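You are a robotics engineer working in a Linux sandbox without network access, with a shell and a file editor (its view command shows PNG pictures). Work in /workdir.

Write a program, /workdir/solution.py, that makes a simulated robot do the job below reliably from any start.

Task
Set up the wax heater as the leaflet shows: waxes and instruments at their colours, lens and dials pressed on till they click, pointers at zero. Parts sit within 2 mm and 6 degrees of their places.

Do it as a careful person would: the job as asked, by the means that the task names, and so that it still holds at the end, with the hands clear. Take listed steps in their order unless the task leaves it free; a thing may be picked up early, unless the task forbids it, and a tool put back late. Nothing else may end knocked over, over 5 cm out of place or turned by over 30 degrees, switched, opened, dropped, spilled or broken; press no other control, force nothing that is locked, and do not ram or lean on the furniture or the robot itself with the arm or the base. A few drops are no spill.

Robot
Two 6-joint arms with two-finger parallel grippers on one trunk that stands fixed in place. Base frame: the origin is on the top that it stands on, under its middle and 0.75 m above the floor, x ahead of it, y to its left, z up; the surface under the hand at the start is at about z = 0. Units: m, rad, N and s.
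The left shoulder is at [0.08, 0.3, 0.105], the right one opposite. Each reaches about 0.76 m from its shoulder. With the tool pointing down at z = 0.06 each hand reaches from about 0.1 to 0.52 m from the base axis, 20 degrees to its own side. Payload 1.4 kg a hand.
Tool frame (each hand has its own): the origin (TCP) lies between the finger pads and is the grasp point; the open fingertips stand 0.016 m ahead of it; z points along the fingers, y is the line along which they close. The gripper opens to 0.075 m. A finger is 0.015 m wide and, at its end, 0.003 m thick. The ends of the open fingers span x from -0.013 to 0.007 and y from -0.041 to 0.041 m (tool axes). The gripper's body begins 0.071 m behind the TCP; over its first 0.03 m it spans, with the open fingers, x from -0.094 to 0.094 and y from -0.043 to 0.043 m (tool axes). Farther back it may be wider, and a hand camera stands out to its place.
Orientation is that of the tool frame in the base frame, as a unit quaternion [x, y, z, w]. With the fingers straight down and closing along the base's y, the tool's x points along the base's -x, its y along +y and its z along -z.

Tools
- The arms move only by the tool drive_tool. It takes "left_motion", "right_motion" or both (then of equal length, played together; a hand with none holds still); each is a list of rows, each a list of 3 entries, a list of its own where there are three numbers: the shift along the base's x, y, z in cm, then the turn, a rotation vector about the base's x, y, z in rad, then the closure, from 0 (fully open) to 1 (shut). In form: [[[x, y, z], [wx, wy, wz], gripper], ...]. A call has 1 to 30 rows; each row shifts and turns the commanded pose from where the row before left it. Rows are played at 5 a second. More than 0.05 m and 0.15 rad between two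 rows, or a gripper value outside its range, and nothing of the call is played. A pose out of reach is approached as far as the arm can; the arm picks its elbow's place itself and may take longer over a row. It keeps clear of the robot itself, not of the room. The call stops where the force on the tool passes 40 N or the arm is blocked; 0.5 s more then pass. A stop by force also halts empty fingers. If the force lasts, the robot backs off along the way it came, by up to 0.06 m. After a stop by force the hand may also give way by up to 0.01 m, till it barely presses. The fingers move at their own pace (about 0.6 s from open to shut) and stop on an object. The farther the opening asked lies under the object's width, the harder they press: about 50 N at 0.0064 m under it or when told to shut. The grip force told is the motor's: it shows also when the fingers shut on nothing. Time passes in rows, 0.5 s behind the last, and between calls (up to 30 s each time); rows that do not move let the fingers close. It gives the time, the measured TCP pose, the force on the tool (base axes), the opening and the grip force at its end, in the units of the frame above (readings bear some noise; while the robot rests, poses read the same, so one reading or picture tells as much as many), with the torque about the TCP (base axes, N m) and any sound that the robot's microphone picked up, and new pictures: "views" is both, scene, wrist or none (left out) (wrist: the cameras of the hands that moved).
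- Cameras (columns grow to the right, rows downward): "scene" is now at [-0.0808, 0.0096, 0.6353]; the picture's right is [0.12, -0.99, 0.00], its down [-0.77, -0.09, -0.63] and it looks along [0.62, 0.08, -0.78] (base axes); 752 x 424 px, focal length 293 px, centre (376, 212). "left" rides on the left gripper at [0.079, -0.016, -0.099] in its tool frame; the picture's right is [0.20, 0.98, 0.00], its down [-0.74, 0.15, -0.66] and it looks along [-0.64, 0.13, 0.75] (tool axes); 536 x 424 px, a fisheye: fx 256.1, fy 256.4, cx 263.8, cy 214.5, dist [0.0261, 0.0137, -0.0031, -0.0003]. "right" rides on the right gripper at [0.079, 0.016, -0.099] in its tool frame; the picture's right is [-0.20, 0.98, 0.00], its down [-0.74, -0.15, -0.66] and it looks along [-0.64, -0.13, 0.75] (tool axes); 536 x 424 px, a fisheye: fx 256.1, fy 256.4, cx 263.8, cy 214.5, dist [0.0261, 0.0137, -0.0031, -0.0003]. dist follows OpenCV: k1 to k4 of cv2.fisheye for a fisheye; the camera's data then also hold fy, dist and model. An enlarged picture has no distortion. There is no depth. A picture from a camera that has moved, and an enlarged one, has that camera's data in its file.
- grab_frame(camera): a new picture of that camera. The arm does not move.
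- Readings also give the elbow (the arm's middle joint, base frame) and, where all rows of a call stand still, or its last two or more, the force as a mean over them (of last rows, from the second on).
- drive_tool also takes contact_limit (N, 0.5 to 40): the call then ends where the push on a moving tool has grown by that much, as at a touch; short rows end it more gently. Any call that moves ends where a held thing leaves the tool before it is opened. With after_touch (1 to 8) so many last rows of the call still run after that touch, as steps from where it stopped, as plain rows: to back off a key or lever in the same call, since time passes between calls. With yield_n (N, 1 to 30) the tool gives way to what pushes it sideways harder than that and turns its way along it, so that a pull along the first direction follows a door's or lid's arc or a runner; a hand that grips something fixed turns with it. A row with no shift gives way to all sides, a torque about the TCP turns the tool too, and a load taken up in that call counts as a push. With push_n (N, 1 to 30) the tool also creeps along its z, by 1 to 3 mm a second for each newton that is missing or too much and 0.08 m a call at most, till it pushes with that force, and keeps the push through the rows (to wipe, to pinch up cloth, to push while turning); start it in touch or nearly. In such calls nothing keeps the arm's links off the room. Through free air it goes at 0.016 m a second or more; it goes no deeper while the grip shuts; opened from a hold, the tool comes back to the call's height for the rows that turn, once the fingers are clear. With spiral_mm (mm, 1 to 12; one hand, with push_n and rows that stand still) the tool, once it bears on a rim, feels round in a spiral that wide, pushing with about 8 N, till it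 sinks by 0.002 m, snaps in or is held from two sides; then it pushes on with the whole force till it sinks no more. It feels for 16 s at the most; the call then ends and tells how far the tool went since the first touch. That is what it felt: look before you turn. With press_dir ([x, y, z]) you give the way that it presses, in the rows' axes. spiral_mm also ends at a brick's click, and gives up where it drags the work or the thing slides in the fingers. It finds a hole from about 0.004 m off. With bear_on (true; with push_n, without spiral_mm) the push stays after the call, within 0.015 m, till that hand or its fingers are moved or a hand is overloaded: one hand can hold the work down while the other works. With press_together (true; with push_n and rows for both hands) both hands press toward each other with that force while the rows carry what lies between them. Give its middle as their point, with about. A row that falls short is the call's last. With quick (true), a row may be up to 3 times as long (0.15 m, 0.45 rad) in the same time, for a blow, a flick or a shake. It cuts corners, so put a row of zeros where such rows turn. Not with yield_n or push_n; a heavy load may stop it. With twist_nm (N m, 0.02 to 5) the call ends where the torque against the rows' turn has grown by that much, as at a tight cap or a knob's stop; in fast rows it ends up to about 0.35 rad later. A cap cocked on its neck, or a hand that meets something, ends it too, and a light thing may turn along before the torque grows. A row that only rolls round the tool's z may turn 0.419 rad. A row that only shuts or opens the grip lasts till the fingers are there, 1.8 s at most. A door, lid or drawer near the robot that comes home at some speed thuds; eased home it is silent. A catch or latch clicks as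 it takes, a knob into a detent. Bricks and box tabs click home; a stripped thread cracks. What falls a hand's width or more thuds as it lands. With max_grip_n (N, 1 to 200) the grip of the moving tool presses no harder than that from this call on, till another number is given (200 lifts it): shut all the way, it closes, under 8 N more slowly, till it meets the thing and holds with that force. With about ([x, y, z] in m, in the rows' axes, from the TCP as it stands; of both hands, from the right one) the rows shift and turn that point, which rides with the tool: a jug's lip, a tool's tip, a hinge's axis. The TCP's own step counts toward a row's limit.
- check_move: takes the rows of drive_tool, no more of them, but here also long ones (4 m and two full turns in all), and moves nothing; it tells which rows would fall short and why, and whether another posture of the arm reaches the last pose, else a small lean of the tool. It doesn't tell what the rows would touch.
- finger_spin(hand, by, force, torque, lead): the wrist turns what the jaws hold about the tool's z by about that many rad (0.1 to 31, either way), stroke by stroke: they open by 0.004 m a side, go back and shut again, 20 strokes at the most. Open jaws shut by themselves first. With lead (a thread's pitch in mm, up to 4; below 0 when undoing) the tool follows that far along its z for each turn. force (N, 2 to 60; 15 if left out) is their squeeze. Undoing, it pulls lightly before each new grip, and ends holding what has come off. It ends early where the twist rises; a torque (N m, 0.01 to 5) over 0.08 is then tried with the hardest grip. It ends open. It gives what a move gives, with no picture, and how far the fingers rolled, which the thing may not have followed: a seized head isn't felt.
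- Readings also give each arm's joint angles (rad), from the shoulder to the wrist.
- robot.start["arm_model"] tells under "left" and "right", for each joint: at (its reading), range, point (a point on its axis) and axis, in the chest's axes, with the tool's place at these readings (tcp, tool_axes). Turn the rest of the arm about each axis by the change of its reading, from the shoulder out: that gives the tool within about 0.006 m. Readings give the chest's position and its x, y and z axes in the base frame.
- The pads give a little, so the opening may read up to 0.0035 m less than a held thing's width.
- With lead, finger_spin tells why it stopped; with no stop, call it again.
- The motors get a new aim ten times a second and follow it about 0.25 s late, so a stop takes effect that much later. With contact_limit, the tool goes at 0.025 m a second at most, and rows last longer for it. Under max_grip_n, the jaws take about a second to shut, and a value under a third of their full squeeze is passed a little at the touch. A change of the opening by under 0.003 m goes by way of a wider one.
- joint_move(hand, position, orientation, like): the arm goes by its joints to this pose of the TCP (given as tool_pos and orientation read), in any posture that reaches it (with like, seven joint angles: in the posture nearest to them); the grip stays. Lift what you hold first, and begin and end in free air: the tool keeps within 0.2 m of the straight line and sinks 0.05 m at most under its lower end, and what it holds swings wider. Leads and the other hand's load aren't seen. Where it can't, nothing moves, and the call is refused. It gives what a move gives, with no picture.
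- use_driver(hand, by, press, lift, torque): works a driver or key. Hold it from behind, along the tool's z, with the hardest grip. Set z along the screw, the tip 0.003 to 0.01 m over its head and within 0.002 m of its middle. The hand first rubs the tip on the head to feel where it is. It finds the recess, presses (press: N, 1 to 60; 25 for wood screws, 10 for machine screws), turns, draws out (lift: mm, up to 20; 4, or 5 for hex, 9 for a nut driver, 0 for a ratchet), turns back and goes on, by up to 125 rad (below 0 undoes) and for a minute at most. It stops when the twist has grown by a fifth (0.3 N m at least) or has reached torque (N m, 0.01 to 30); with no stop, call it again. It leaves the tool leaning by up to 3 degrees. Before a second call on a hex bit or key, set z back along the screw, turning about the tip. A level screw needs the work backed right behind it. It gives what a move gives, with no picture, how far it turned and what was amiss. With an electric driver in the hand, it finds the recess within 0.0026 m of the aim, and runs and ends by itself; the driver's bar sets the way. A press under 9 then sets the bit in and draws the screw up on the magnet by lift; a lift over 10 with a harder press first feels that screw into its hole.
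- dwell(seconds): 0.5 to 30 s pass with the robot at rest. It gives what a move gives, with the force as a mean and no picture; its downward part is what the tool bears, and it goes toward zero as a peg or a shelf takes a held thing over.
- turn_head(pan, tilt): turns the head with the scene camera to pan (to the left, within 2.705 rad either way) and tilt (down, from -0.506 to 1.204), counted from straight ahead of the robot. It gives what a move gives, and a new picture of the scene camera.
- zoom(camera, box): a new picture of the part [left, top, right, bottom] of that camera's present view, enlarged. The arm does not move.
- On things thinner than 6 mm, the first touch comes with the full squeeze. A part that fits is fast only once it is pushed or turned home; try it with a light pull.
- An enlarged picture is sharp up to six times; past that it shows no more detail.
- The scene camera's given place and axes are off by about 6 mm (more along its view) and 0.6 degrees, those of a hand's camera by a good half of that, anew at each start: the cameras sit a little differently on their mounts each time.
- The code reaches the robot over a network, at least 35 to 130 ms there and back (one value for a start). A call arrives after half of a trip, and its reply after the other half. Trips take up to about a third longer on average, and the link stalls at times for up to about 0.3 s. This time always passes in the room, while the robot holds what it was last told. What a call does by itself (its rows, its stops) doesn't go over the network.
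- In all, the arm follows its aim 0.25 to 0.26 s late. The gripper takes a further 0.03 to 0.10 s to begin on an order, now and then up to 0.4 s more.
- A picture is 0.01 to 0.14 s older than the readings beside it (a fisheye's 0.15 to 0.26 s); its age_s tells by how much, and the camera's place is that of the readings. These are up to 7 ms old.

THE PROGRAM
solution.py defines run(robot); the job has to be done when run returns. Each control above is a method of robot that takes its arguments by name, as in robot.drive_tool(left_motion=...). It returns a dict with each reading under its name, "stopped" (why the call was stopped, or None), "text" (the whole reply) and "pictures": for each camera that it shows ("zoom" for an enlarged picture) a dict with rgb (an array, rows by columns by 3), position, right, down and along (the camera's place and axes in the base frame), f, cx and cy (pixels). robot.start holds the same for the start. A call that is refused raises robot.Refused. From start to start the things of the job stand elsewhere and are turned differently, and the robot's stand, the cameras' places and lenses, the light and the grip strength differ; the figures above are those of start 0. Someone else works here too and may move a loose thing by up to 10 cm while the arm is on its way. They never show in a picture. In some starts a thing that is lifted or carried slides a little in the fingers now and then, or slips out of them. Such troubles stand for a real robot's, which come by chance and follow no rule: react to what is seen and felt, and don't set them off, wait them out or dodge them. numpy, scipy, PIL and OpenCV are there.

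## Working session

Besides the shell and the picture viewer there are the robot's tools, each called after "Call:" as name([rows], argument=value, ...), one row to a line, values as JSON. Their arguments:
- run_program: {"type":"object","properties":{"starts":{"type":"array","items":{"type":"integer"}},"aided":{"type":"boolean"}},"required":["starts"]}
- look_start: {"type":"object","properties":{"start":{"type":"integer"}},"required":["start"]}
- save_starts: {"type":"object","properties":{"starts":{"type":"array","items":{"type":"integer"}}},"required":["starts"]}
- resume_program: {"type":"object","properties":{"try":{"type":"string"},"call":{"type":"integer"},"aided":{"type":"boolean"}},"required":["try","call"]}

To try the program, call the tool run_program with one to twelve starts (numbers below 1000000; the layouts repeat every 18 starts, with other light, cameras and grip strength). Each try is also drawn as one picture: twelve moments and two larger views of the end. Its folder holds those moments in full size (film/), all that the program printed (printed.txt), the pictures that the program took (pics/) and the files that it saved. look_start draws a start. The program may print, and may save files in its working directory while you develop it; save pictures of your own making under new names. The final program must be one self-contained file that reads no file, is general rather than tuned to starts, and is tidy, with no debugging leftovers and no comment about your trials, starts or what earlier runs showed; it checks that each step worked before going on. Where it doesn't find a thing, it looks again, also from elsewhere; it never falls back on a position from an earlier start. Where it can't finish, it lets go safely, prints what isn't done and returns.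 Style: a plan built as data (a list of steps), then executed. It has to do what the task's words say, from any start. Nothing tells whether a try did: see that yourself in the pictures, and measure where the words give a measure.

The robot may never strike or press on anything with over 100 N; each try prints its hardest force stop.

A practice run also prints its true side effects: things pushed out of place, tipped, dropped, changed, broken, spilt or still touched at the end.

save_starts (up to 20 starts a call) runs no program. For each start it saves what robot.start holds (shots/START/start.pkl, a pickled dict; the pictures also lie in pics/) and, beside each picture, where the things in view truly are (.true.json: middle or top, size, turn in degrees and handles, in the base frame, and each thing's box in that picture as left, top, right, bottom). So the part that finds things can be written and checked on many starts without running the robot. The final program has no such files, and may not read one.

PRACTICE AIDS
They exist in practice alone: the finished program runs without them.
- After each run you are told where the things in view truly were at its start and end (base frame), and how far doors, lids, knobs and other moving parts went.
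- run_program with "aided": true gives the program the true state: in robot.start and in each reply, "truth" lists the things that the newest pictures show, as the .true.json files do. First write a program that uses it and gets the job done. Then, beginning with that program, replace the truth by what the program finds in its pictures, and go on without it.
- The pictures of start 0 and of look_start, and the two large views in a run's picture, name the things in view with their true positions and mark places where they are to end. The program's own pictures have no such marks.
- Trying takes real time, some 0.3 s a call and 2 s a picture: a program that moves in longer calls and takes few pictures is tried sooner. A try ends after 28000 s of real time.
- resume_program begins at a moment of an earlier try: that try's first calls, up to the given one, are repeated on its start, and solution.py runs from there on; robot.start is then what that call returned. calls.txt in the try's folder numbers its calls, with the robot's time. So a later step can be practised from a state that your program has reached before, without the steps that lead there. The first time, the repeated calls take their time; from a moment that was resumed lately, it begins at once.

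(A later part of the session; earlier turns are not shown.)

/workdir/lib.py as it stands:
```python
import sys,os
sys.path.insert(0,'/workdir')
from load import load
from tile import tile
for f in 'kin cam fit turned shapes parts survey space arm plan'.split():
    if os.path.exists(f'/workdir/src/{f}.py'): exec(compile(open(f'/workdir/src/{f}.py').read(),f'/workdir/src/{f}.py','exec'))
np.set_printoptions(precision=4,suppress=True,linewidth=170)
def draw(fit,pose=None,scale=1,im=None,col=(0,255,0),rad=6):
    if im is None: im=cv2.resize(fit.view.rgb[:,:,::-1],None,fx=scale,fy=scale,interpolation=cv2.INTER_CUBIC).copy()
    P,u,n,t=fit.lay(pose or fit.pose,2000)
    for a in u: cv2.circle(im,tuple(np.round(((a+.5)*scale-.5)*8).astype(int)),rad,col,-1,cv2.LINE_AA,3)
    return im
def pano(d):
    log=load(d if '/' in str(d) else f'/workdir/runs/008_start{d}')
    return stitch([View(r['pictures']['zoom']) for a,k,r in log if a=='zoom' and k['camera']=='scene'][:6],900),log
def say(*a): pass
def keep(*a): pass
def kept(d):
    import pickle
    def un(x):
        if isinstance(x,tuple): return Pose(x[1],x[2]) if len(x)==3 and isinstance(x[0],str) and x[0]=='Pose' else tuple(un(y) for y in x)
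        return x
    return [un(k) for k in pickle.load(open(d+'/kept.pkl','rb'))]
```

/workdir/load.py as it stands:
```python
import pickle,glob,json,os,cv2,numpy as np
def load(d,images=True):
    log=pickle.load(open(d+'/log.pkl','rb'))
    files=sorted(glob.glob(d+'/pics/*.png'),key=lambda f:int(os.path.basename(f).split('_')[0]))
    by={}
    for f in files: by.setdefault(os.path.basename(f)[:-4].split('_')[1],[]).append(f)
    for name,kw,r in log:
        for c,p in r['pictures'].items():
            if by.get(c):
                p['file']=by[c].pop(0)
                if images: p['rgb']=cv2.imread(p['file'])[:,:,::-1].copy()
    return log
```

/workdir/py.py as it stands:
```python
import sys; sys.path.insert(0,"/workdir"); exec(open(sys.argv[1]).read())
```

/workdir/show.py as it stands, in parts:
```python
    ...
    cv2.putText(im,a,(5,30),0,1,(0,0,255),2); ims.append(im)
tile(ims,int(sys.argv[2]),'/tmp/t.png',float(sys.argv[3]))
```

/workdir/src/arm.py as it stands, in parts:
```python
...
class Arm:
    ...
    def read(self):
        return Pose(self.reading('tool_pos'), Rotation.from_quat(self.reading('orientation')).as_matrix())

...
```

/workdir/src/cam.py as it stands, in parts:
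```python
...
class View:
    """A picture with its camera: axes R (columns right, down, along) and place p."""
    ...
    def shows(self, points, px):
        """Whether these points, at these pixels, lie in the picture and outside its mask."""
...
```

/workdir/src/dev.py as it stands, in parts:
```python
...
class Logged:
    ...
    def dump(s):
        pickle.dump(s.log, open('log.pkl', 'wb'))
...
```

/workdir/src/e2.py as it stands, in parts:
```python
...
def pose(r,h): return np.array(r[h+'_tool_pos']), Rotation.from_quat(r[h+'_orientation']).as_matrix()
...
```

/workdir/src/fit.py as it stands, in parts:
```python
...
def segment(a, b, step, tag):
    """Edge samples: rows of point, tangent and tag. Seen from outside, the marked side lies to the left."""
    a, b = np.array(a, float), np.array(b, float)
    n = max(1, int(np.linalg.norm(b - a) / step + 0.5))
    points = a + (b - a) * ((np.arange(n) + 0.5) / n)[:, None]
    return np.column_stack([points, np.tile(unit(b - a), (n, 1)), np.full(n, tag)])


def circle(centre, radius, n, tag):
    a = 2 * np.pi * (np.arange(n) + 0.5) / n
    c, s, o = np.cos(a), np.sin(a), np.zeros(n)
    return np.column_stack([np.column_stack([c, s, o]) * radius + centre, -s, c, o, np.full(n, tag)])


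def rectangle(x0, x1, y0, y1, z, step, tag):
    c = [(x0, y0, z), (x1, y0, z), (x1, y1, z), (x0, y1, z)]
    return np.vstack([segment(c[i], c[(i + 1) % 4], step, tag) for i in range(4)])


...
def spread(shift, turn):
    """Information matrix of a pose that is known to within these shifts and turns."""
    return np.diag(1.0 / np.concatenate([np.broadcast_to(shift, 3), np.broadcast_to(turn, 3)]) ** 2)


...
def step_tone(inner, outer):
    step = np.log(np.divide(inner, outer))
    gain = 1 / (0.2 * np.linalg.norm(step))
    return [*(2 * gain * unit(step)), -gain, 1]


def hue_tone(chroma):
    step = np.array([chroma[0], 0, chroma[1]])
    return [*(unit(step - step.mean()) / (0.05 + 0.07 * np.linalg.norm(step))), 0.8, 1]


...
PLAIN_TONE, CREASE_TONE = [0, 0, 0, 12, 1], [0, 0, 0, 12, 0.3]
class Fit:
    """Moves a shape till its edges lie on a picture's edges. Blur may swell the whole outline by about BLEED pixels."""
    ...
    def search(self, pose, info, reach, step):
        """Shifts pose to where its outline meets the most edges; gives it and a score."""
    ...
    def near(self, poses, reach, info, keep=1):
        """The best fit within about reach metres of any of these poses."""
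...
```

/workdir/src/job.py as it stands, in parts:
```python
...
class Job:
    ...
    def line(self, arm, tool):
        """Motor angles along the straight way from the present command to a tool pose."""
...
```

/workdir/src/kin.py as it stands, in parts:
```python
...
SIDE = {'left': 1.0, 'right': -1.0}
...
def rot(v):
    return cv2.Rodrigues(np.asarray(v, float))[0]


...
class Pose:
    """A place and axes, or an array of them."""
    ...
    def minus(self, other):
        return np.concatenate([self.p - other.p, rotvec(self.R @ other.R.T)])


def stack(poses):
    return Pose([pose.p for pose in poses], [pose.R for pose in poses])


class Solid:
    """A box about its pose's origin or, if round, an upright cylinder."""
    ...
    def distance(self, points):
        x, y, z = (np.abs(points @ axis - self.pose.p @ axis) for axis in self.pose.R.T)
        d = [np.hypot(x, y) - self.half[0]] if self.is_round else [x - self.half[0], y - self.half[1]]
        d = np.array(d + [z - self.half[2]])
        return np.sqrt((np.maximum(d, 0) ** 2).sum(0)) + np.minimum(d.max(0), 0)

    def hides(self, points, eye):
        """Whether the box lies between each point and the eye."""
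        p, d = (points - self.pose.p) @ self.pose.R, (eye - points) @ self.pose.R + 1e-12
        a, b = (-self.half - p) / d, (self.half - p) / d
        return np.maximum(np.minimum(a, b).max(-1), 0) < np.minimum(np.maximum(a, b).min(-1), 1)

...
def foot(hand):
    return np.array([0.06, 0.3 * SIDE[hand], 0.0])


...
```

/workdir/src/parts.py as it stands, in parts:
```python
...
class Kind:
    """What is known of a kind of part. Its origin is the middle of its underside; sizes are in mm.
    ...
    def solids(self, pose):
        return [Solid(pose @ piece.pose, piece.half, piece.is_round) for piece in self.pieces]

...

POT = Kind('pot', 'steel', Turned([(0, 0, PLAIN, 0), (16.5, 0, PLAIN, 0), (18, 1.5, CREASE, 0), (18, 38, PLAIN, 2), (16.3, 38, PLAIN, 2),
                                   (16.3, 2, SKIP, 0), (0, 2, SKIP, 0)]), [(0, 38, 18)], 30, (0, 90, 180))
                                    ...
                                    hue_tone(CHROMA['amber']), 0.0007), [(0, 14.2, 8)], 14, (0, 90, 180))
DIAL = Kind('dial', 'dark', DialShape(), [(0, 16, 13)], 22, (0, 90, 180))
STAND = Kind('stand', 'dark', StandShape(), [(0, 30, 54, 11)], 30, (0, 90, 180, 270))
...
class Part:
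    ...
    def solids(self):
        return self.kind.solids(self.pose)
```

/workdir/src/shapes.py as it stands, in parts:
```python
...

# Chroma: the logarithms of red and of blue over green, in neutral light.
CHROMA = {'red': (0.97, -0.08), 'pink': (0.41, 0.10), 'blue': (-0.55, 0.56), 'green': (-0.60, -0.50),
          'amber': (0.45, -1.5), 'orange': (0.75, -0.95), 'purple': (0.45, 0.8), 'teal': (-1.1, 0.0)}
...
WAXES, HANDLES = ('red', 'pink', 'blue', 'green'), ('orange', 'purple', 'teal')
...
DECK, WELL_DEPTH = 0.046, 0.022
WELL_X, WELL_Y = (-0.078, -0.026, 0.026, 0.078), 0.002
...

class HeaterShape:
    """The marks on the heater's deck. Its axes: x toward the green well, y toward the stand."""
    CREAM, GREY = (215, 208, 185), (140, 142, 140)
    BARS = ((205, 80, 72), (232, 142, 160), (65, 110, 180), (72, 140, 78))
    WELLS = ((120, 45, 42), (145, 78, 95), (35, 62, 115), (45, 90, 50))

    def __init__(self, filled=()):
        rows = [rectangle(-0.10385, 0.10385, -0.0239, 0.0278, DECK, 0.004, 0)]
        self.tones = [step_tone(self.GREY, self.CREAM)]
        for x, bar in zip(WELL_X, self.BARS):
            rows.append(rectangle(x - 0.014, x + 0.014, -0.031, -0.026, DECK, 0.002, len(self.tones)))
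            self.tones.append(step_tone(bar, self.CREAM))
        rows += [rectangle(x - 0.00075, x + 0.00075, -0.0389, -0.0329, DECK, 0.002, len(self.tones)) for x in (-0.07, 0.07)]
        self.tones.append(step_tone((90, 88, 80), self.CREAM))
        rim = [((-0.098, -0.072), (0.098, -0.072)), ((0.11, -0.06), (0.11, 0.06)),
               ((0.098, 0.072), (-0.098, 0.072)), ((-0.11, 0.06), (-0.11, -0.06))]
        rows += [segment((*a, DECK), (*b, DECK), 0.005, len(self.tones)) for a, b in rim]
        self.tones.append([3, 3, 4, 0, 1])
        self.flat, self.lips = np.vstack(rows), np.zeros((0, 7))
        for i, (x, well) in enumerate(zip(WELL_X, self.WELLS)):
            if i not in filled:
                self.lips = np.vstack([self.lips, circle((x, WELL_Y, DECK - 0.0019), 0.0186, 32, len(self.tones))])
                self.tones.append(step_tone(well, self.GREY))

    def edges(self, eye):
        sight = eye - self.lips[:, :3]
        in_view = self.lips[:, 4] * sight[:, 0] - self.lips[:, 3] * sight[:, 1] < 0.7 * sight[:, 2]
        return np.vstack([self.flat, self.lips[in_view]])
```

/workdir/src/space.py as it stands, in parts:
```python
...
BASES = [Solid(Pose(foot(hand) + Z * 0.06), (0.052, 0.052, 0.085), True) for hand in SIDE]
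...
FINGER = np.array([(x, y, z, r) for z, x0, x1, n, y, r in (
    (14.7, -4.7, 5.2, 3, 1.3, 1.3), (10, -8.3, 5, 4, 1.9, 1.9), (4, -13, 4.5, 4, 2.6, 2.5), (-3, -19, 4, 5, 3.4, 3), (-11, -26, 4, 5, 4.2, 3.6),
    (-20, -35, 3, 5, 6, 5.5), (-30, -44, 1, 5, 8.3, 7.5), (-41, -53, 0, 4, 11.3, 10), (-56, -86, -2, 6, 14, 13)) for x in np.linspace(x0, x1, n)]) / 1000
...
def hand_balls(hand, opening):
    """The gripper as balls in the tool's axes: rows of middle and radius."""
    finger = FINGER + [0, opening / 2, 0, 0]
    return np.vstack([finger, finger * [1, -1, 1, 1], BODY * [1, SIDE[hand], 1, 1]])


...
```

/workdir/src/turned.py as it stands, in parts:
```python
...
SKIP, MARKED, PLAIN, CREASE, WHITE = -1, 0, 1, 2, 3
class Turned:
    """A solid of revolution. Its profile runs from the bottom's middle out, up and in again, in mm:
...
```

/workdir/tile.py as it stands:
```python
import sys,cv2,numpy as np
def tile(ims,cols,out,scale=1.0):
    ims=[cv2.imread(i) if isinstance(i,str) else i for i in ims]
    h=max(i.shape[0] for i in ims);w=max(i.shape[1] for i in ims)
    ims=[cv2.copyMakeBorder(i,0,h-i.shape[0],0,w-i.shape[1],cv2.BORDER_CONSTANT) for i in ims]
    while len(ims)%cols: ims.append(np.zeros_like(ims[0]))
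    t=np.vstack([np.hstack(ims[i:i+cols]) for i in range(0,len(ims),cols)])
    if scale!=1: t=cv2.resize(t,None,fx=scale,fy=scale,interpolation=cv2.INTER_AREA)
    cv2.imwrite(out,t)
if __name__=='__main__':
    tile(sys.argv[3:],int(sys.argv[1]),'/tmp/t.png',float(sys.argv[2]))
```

```bash
cd /workdir; cat > /tmp/a.py <<'E'
from lib import *
import pickle,re,collections
out=pickle.load(open('runs/012_start2/probe.pkl','rb'))
D=[]
for c,P,t in out:
    P=[Pose(*p) for p in P]
    m=re.search(r'\(row (\d+): ([^;]*); short by ([\d.]+) m and ([\d.]+)',t)
    if m:
        k=int(m[1]); 
        if k>4: D.append((c,P[k-1],P[k],m[2],float(m[3]),float(m[4])))
        else: print('early',c,t[:160])
    elif 'every' in t: D.append((c,P[-1],None,'ok',0,0))
    else: print(t)
pickle.dump([(c,(a.p,a.R),b and (b.p,b.R),w,s,r) for c,a,b,w,s,r in D],open('/tmp/D.pkl','wb'))
print(collections.Counter((d[0],d[3]) for d in D))
balls=hand_balls('right',.041); nf=2*len(FINGER); groups={'finger':slice(0,nf),'plate':slice(nf,nf+12),'motor':slice(nf+12,nf+15),'cam':slice(nf+15,None)}
np.set_printoptions(precision=0)
for c in range(3):
    S=[BASES[2],BASES[0],BASES[1]][c]
    rows=[]
    for d in D:
        if d[0]==c and d[2]:
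            g=(S.distance(d[2]@balls[:,:3])-balls[:,3])*1000
            rows.append([g[s].min() for s in groups.values()]+[d[4]*1000,'other' in d[3],np.hypot(*(d[2].p-S.pose.p)[:2])*1000,d[2].p[2]*1000])
    rows=np.array(rows); rows=rows[np.argsort(rows[:,:4].min(1))]; print(c,len(rows)); print(rows[::max(1,len(rows)//14)])
E
python3 py.py /tmp/a.py | cut -c1-200 | tail -70
```

```text
early 0 right hand would fall short: row 4, 5, 6, 7, 8, 9, 10, 11, 12, 13, 14, 15, 16, 17, 18, 19 (row 4: the arm would meet the robot's body; short by 0.028 m and 0.05
early 0 right hand would fall short: row 4, 5, 6, 7, 8, 9, 10, 11, 12, 13, 14, 15, 16, 17, 18, 19 (row 4: the arm would meet the robot's body; short by 0.015 m and 0.01
early 2 right hand would fall short: row 4, 5, 6, 7, 8, 9, 10, 11, 12, 13, 14, 15, 16, 17, 18, 19 (row 4: the arm would meet the robot's body; short by 0.034 m and 0.29
early 1 right hand would fall short: row 4, 5, 6, 7, 8 (row 4: the arm would meet the robot's body; short by 0.043 m and 0.262 rad; another posture of the arm reaches t
early 2 right hand would fall short: row 4, 5, 6, 7, 8, 9, 10, 11, 12, 13, 14, 15, 16, 17, 18, 19 (row 4: the arm would meet the robot's body; short by 0.025 m and 0.17
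early 0 right hand would fall short: row 4, 5, 6, 7, 8, 9, 10, 11, 12, 13, 14, 15, 16, 17, 18, 19 (row 4: the arm would meet the robot's body; short by 0.045 m and 0.12
early 2 right hand would fall short: row 4, 5, 6, 7, 8, 9, 10, 11, 12, 13, 14, 15, 16, 17, 18, 19 (row 4: the arm would meet the robot's body; short by 0.029 m and 0.20
early 1 right hand would fall short: row 4, 5, 6, 7, 8, 9, 10, 11, 12, 13, 14, 15, 16, 17, 18, 19 (row 4: the arm would meet the robot's body; short by 0.058 m and 0.24
early 2 right hand would fall short: row 4, 5, 6, 7, 8, 9, 10, 11, 12, 13, 14, 15, 16, 17, 18, 19 (row 4: the arm would meet the robot's body; short by 0.015 m and 0.10
early 1 right hand would fall short: row 4, 6, 7, 8, 9, 10, 11, 12, 13, 14, 15, 16, 17, 18, 19 (row 4: the arm would meet the robot's body; short by 0.005 m and 0.017 r
early 1 right hand would fall short: row 4, 5, 6, 7, 8, 9, 10, 11, 12, 13, 14, 15, 16, 17, 18, 19 (row 4: the arm would meet the robot's body; short by 0.049 m and 0.08
early 1 right hand would fall short: row 4, 13, 14, 15, 16, 17, 18, 19 (row 4: the arm would meet the robot's body; short by 0.006 m and 0.0 rad; no clear posture reach
early 1 right hand would fall short: row 4, 5, 6, 7, 8, 9, 10, 11, 12, 13, 14, 15, 16, 17, 18, 19 (row 4: the arm would meet the robot's body; short by 0.035 m and 0.15
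early 1 right hand would fall short: row 4, 5, 6, 7, 8, 9, 10, 11, 12, 13, 14, 15, 16, 17, 18, 19 (row 4: the arm would meet the robot's body; short by 0.038 m and 0.05
early 1 right hand would fall short: row 4, 5, 6, 7, 8, 9, 10, 11, 12, 13, 14, 15, 16, 17, 18, 19 (row 4: the arm would meet the robot's body; short by 0.061 m and 0.40
early 1 right hand would fall short: row 4, 5, 6, 7, 8, 9, 10, 11, 12, 13, 14, 15, 16, 17, 18, 19 (row 4: the arm would meet the robot's body; short by 0.071 m and 0.45
early 2 right hand would fall short: row 4, 5, 6, 7, 8, 9, 10, 11, 12, 13, 14, 15, 16, 17, 18, 19 (row 4: the arm would meet the robot's body; short by 0.034 m and 0.12
early 0 right hand would fall short: row 4, 5, 6, 7, 8, 9, 10, 11, 12, 13, 14, 15, 16, 17, 18, 19 (row 4: the arm would meet the robot's body; short by 0.072 m and 0.08
early 0 right hand would fall short: row 4, 5, 6, 7, 8, 9, 10, 11, 12, 13, 14, 15, 16, 17, 18, 19 (row 4: the arm would meet the robot's body; short by 0.009 m and 0.01
early 1 right hand would fall short: row 4, 5, 6, 7, 8, 9, 10, 11, 12, 13, 14, 15, 16, 17, 18, 19 (row 4: the arm would meet the robot's body; short by 0.048 m and 0.08
early 2 right hand would fall short: row 4, 5, 15, 16, 17, 18, 19 (row 4: the arm would meet the robot's body; short by 0.009 m and 0.017 rad; no clear posture reaches 
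early 0 right hand would fall short: row 4 (row 4: the arm would meet the robot's body; short by 0.004 m and 0.035 rad; another posture of the arm reaches the last pose
Counter({(2, "the arm would meet the robot's body"): 120, (0, "the arm would meet the robot's body"): 73, (1, "the arm would meet the robot's body"): 68, (0, 'ok'): 59, (1, 'the arm would meet the oth
0 73
[[-18.  26.  50.  75.  12.   0.  66.  15.]
 [-13.  47.  68.  95.  11.   0.  67.  28.]
 [ -9.  64.  88. 107.  10.   0.  70.  46.]
 [ -7.  38.  64.  86.  12.   0.  74.  32.]
 [  0.  34.  59.  87.   4.   0.  96.  28.]
 [  2.  57.  74. 111.   6.   0.  86.  49.]
 [ 11.  47.  66. 112.   8.   0. 109.  36.]
 [ 15.  77.  94. 127.   6.   0.  83.  62.]
 [ 20.  43.  70. 102.  12.   0. 128.  61.]
 [ 83.  76. 109.  22.  12.   0. 154.  66.]
 [ 27.  51.  78. 127.   5.   0. 128.  61.]
 [ 39.  38.  80.  40.   7.   0. 136.  45.]
 [ 51.  71. 112.  65.   9.   0. 122.  59.]
 [ 93. 168. 195. 200.  10.   0.  86. 159.]
 [141. 158. 191. 242.   6.   0. 203. 118.]]
1 98
[[ 58.  56.  91. -19.   5.   1. 121.  31.]
 [ -9.   5.  42. 101.   4.   1. 123.  59.]
 [ -7.  16.  35.  91.   7.   0.  82.  77.]
 [ -3.   7.  37.  88.  12.   1. 114.  47.]
 [  1.   6.  50. 116.   4.   1. 144.  53.]
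 [  3.   6.  48. 117.  11.   1. 144.  24.]
 [  6.  19.  47.  89.  11.   0. 100.  73.]
 [ 11.  14.  43.  92.   9.   0. 115.  13.]
 [ 21.  60.  87. 118.  11.   0. 101.  56.]
 [ 25.  44.  70. 106.  12.   0. 105.  58.]
 [ 37.  40.  66.  87.   6.   0. 132.  69.]
 [ 41.  43.  61.  83.   7.   0. 139.  43.]
 [ 47.  65.  91. 126.   4.   0. 127.  54.]
 [ 60. 102. 139. 129.   6.   0. 140.  36.]]
2 120
[[ 54.  39.  60. -27.  11.   0. 146.  75.]
 [ 26.   9. -19.   9.  10.   0. 156.  59.]
 [ 19.  11.  30. -16.  10.   0. 108.  22.]
 [-12.  -4.  22.  55.  11.   0. 107.  98.]
 [ -9.   8.  46.  45.  10.   0. 100. 110.]
 [ 17.   2.  -5.   6.  11.   0. 145.  62.]
 [ 42.  26.  -3.   6.  12.   0. 167.  46.]
 [ 41.  32.  49.  -0.   6.   0. 143.  35.]
 [  5.   2.  36.  47.  10.   0. 112.  72.]
 [ 14.   5.  36.  27.  12.   0. 123.  71.]
 [ 12.   7.  30.  16.  11.   0. 115.  26.]
 [ 17.  12.  45.  36.   7.   0. 118.  62.]
 [ 13.  17.  54.  31.   5.   0.  95.  40.]
 [ 22.  19.  38.  41.  12.   0. 129.  39.]
 [ 28.  39.  79.  40.   9.   0. 103. 123.]]
```

```bash
cd /workdir; cat > /tmp/a.py <<'E'
from lib import *
import pickle,re
out=pickle.load(open('runs/012_start2/probe.pkl','rb'))
ok=[];bad=[]
for c,P,t in out:
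    P=[Pose(*p) for p in P]
    m=re.search(r'\(row (\d+): ([^;]*); short by ([\d.]+) m and ([\d.]+)',t)
    k=int(m[1]) if m else 20
    ok+=P[4:k]
    if m and k>4: bad.append(P[k])
pickle.dump(([(p.p,p.R) for p in ok],[(p.p,p.R) for p in bad]),open('/tmp/okbad.pkl','wb'))
balls=hand_balls('right',.041); pts=(stack(ok)@balls[:,:3]); ims=[]
for z in (.03,.06,.09,.12,.16,.22):
    im=np.full((640,400,3),255,np.uint8); s=700
    px=lambda x,y:(int((x+.2)*s),int((.45-y)*s))
    for P in pts:
        for p,r in zip(P,balls[:,3]):
            if abs(p[2]-z)<r+.005: cv2.circle(im,px(*p[:2]),int(s*np.sqrt(max(r*r-max(abs(p[2]-z)-.005,0)**2,1e-6))),(170,220,170),-1)
    for S in BASES: cv2.circle(im,px(*S.pose.p[:2]),int(S.half[0]*s),(0,0,255),1)
    for x in (0,.1): cv2.line(im,px(x,-.45),px(x,.45),(200,200,200),1)
    cv2.putText(im,str(z),(5,30),0,1,(0,0,0),2); ims.append(im[:,:330])
tile(ims,6,'/tmp/t.png',.8)
E
python3 py.py /tmp/a.py
```

```text
(no output)
```

View /tmp/t.png

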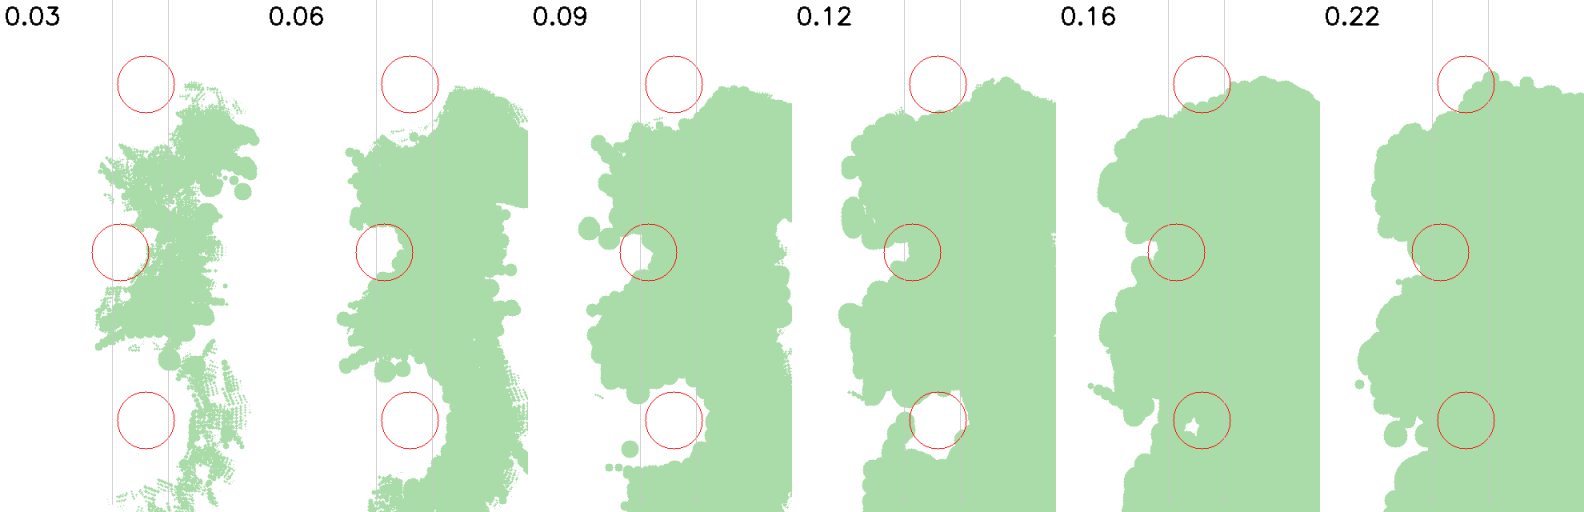

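```bash
cd /workdir; cat > /tmp/a.py <<'E'
from lib import *
import pickle
from scipy.optimize import least_squares
D=pickle.load(open('/tmp/D.pkl','rb'))
ok=stack([Pose(*d[1]) for d in D]); bad=stack([Pose(*d[2]) for d in D if d[2]]); cb=np.array([d[0] for d in D if d[2]]); co=np.array([d[0] for d in D]); why=np.array(['other' in d[3] for d in D if d[2]])
balls=hand_balls('right',.041); nf=2*len(FINGER)
grp=np.r_[np.where(balls[:nf,2]>-.015,0,1),[2]*12,[3]*3,[4]*4]
def seg(P,a,b):
    t=np.clip((P-a)@(b-a)/((b-a)@(b-a)),0,1); return np.linalg.norm(P-a-t[...,None]*(b-a),axis=-1)
names='pr px0 px1 fr fh br bh plx ply plz sr sh m1 m2 m3 m4 ur'.split()
x0=np.array([35,0,-80,50,30,70,70,50,115,20,55,130,0,0,0,0,50.])
def parts(x,T):
    v=dict(zip(names,x/1000)); P=T@balls[:,:3]; r=balls[:,3]+np.r_[0,v['m1'],v['m2'],v['m3'],v['m4']][grp]
    ds=[seg(P,np.array([v['px0'],0,0]),np.array([v['px1'],0,.6]))-v['pr'],Solid(Pose((.015,0,0)),(v['fr'],v['fr'],v['fh']),True).distance(P)]
    for h in SIDE:
        ds+=[Solid(Pose(foot(h)),(v['br'],v['br'],v['bh']),True).distance(P),Solid(Pose(foot(h)),(v['plx'],v['ply'],v['plz'])).distance(P)]
    ds+=[Solid(Pose(foot('left')),(v['sr'],v['sr'],v['sh']),True).distance(P),seg(P,np.array([.08,.3,.105]),np.array([-.081,.3,.314]))-v['ur']]
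    return np.array([(d-r).min(1) for d in ds])*1000
def res(x): return np.r_[np.maximum(1-parts(x,ok).min(0),0),np.maximum(parts(x,bad).min(0)+1,0),(x-x0)*.02]
s=least_squares(res,x0,loss='soft_l1',diff_step=.01,x_scale=10); x=s.x
print(dict(zip(names,x.round())))
a,b=parts(x,ok),parts(x,bad)
for c in range(3):
    print(c,'ok',np.sort(a.min(0)[co==c])[:8].round(),'bad',np.sort(b.min(0)[cb==c])[::-1][:14].round(),np.bincount(b.argmin(0)[cb==c],minlength=8))
for i in np.argsort(-b.min(0))[:12]: print(cb[i],why[i],b[:,i].round(),(bad.p[i]*1000).round(),bad.R[i][:,2].round(1),bad.R[i][:,0].round(1))
E
python3 py.py /tmp/a.py | cut -c1-200 | tail -70
```

```text
{'pr': np.float64(18.0), 'px0': np.float64(34.0), 'px1': np.float64(-206.0), 'fr': np.float64(42.0), 'fh': np.float64(45.0), 'br': np.float64(41.0), 'bh': np.float64(158.0), 'plx': np.float64(33.0), '
0 ok [-10. -10. -10.  -8.  -6.  -6.  -6.  -4.] bad [30. 28. 27. 13. 10.  8.  8.  5.  5.  3.  3.  3.  3.  3.] [48 12  0  0  8  5  0  0]
1 ok [-9. -9. -8. -5. -4. -4. -4. -3.] bad [7. 6. 6. 4. 4. 4. 3. 3. 3. 3. 3. 3. 3. 3.] [ 6  0 19 53  0  0 20  0]
2 ok [-15. -15. -14. -12. -11. -10.  -9.  -8.] bad [31. 26. 17. 16. 16. 14. 13. 13. 13. 12. 11. 10. 10.  9.] [ 0  0  0  0 84 36  0  0]
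2 False [209. 190. 426. 385.  31.  60. 418. 479.] [ 134. -213.  125.] [ 0.   0.4 -0.9] [-0.8 -0.6 -0.3]
0 False [105. 151. 357. 323.  30.  40. 349. 404.] [  82. -192.  118.] [ 0.1  0.2 -1. ] [ 0.  -1.  -0.2]
0 False [ 28. 108. 317. 272.  67.  49. 306. 357.] [ -12. -174.  115.] [-0.  -0.2 -1. ] [ 0.6 -0.8  0.1]
0 False [ 27.  63. 313. 256.  53.  43. 297. 356.] [   5. -137.   62.] [-0.  -0.1 -1. ] [ 0.9 -0.5  0. ]
2 False [259. 272. 523. 479.  26.  43. 512. 571.] [  86. -400.  123.] [-0.  -0.3 -1. ] [-0.6  0.8 -0.2]
2 False [314. 292. 540. 477.  17.  34. 523. 586.] [ 146. -341.   40.] [-0.1  0.3 -1. ] [-0.8 -0.5 -0.1]
2 False [303. 303. 563. 515.  16.  38. 550. 613.] [ 148. -378.   75.] [-0.  0. -1.] [-0.9  0.4  0. ]
2 False [299. 301. 560. 513.  21.  16. 548. 610.] [  40. -418.   89.] [-0. -0. -1.] [ 0.  1. -0.]
2 False [234. 216. 485. 425.  14.  17. 468. 534.] [ 136. -358.   37.] [-0.1 -0.2 -1. ] [-0.5  0.8 -0.1]
0 False [ 13. 100. 297. 271. 143. 123. 296. 335.] [  1. -84. 159.] [-0.2 -0.  -1. ] [ 1.   0.1 -0.2]
2 False [109. 104. 372. 315.  13.  15. 355. 422.] [ 142. -211.   37.] [ 0.3 -0.1 -1. ] [-0.8  0.6 -0.3]
2 False [187. 193. 438. 391.  13.  38. 425. 489.] [ 149. -238.   55.] [-0.   0.2 -1. ] [-0.9  0.4  0.1]
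```

```bash
cd /workdir; cp -r src src_v1
python3 - <<'E'
import re
def sub(f,a,b,n=1):
    s=open(f).read(); assert s.count(a)>=1,(f,a); open(f,'w').write(s.replace(a,b) if n==0 else s.replace(a,b,n))
# shapes
sub('src/shapes.py','''# Chroma: the logarithms''','''class LidShape(Turned):
    """The lid: a dark knob on a clear disc, through which its spigot shows."""

    def __init__(self):
        knob = [(6.45, 8.9, MARKED, 3), (7.6, 21.9, MARKED, 1), (6.5, 23, MARKED, 1), (0, 23, SKIP, 0)]
        super().__init__([(0, 6, SKIP, 0), (19.5, 6, PLAIN, 0), (19.5, 8, PLAIN, 1)] + knob)
        self.knob = Turned([(0, 8.9, SKIP, 0)] + knob)
        self.spigot = Turned([(0, 0, SKIP, 0), (13, 0, CREASE, 0), (15.1, 2.65, CREASE, 0), (15.1, 6, CREASE, 0), (0, 6, SKIP, 0)])

    def edges(self, eye):
        under = self.spigot.edges(eye)
        return np.vstack([super().edges(eye), under[~self.knob.hides(under[:, :3], eye)]])


# Chroma: the logarithms''')
s=open('src/shapes.py').read()
s=s[:s.index('class HeaterShape:')]+'''class HeaterShape:
    """The marks on the heater's deck, but for what the solids on it hide. Its axes: x toward the green well, y toward the stand."""
    CREAM = (215, 208, 185)
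    BARS = ((205, 80, 72), (232, 142, 160), (65, 110, 180), (72, 140, 78))

    def __init__(self, solids=()):
        rim = [((-0.098, -0.072), (0.098, -0.072)), ((0.11, -0.06), (0.11, 0.06)),
               ((0.098, 0.072), (-0.098, 0.072)), ((-0.11, 0.06), (-0.11, -0.06))]
        self.solids = solids
        self.tones = [PLAIN_TONE, step_tone((90, 88, 80), self.CREAM), [3, 3, 4, 0, 1]]
        self.tones += [step_tone(bar, self.CREAM) for bar in self.BARS] + [hue_tone(CHROMA[c]) for c in WAXES]
        self.flat = np.vstack([rectangle(-0.10385, 0.10385, -0.0239, 0.0278, DECK, 0.004, 0)]
                              + [rectangle(x - 0.00075, x + 0.00075, -0.0389, -0.0329, DECK, 0.002, 1) for x in (-0.07, 0.07)]
                              + [segment((*a, DECK), (*b, DECK), 0.005, 2) for a, b in rim]
                              + [rectangle(x - 0.014, x + 0.014, -0.031, -0.026, DECK, 0.002, 3 + i) for i, x in enumerate(WELL_X)])
        self.lips = np.vstack([circle((x, WELL_Y, DECK - 0.0019), 0.0186, 32, 7 + i) for i, x in enumerate(WELL_X)])

    def edges(self, eye):
        sight = eye - self.lips[:, :3]
        in_view = self.lips[:, 4] * sight[:, 0] - self.lips[:, 3] * sight[:, 1] < 0.7 * sight[:, 2]
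        rows = np.vstack([self.flat, self.lips[in_view]])
        for solid in self.solids:
            rows = rows[~solid.hides(rows[:, :3], eye, 0.0015)]
        return rows
'''
open('src/shapes.py','w').write(s)
# kin: round solids hide as cylinders
sub('src/kin.py','''    def hides(self, points, eye):
        """Whether the box lies between each point and the eye."""
        p, d = (points - self.pose.p) @ self.pose.R, (eye - points) @ self.pose.R + 1e-12
        a, b = (-self.half - p) / d, (self.half - p) / d
        return''','''    def hides(self, points, eye, grow=0.0):
        """Whether the solid lies between each point and the eye."""
        p, d, half = (points - self.pose.p) @ self.pose.R, (eye - points) @ self.pose.R + 1e-12, self.half + grow
        a, b = (-half - p) / d, (half - p) / d
        if self.is_round:
            dd, pd, pp = ((u[..., :2] * v[..., :2]).sum(-1, keepdims=True) for u, v in ((d, d), (p, d), (p, p)))
            root = np.sqrt(np.maximum(pd * pd - dd * (pp - half[0] ** 2), 0))
            a[..., :2], b[..., :2] = (-pd - root) / dd, (root - pd) / dd
        return''')
# parts
s=open('src/parts.py').read()
a=s.index("POT = Kind"); b=s.index("DIAL = Kind")
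s=s[:a]+'''POT = Kind('pot', 'steel', Turned([(0, 0, PLAIN, 0), (16.5, 0, PLAIN, 0), (18, 1.6, CREASE, 0), (18, 38, PLAIN, 2), (16.45, 38, CREASE, 2),
                                   (15.5, 37, SKIP, 1), (15.5, 2, SKIP, 0), (0, 2, SKIP, 0)]), [(0, 38, 18)], 30, (0, 90, 180))
PLUGS = [Kind('plug', c, Turned([(0, 0, MARKED, 0), (12.4, 0, MARKED, 1), (13.5, 1.1, MARKED, 1), (13.5, 24.9, MARKED, 1), (12.4, 26, MARKED, 1),
                                 (0, 26, SKIP, 0)], hue_tone(CHROMA[c])), [(0, 26, 13.5)], 24, (0, 90)) for c in WAXES]
LID = Kind('lid', 'dark', LidShape(), [(0, 6, 15.1), (6, 8.5, 19.5), (8.5, 23, 7.5)], 14, (0, 129, 180))
LENS = Kind('lens', 'amber', Turned([(0, 0, MARKED, 0), (8, 0, MARKED, 0)]
                                    + [(8 * np.cos(a), 9.2 + 4.8 * np.sin(a), MARKED, 0) for a in np.linspace(0, np.pi / 2, 7)],
                                    hue_tone(CHROMA['amber'], 5), 0.0007), [(0, 14, 8)], 14, (0, 90, 180))
'''+s[b:]
open('src/parts.py','w').write(s)
sub('src/fit.py','''def hue_tone(chroma):''','''def hue_tone(chroma, plain=0.8):''')
sub('src/fit.py','''np.linalg.norm(step))), 0.8, 1]''','''np.linalg.norm(step))), plain, 1]''')
E
cat > /tmp/a.py <<'E'
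from getv import *
d='runs/011_start2'; log=load(d,False); K=kept(d)
import re
out=open(d+'/out.txt').read(); sc={int(m[1]):float(m[2]) for m in re.finditer(r'\[(\d+)\]   heater ([\d.]+)',out)}
H=Pose((.333,-.142,0),rot(Z*np.radians(-96))); ims=[]
for k in K:
    if k[1]=='sighting' and k[0] in sc and k[0] in (16,23,44,87,141,167,233,247,324,355,478,511,650):
        pic=dict(log[k[0]][2]['pictures']['zoom']); pic['rgb']=cv2.imread(pic['file'])[:,:,::-1].copy(); v=View(pic); eye=k[3][1]; v.p,v.R=eye.p,eye.R
        pots=[s for x in WELL_X[:sum(k[0]>n for n in (53,83,115,146))] for s in POT.solids(Pose((x,WELL_Y,.024)))]
        F=Fit(v,HeaterShape(pots)).near([H],.015,spread(.015,.08)); print(k[0],sc[k[0]],round(F.score,2),round(F.seen,2),(F.pose.minus(H)*1000).round(1)); ims.append(draw(F))
tile([ims[i] for i in (0,3,4,5,6,7)],3,'/tmp/t.png',1)
E
python3 py.py /tmp/a.py
```

```text
16 0.916 0.92 1.0 [ 0.1  0.2 -0.  -0.3 -0.5  0.3]
23 0.914 0.88 1.0 [ 0.1  0.2 -0.   0.  -0.6  0.5]
44 0.933 0.83 0.99 [-0.1  0.2 -0.  -0.2  1.3  0.3]
87 0.915 0.91 1.0 [ 0.   0.2 -0.   0.1  0.   0.4]
141 0.782 0.72 1.0 [-0.1  0.3 -0.1  0.   0.8  1.2]
167 0.521 0.49 0.94 [-0.6  0.8  0.8 18.5 16.7 -1.4]
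233 0.807 0.66 1.0 [ 0.   0.2 -0.1  0.5 -1.   0.6]
247 0.72 0.75 1.0 [-0.   0.3 -0.   1.1 -0.2  0.6]
324 0.541 0.58 0.66 [-0.   0.1  0.1 -1.8  0.3 -0.1]
355 0.688 0.56 1.0 [ 0.   0.2  0.  -0.7 -0.7  1. ]
478 0.597 0.48 0.93 [ 0.3  0.4 -0.6  2.2 -7.2 -0.1]
650 0.508 0.67 0.55 [-0.1  0.1  0.  -3.7 -0.3 -1.3]
```

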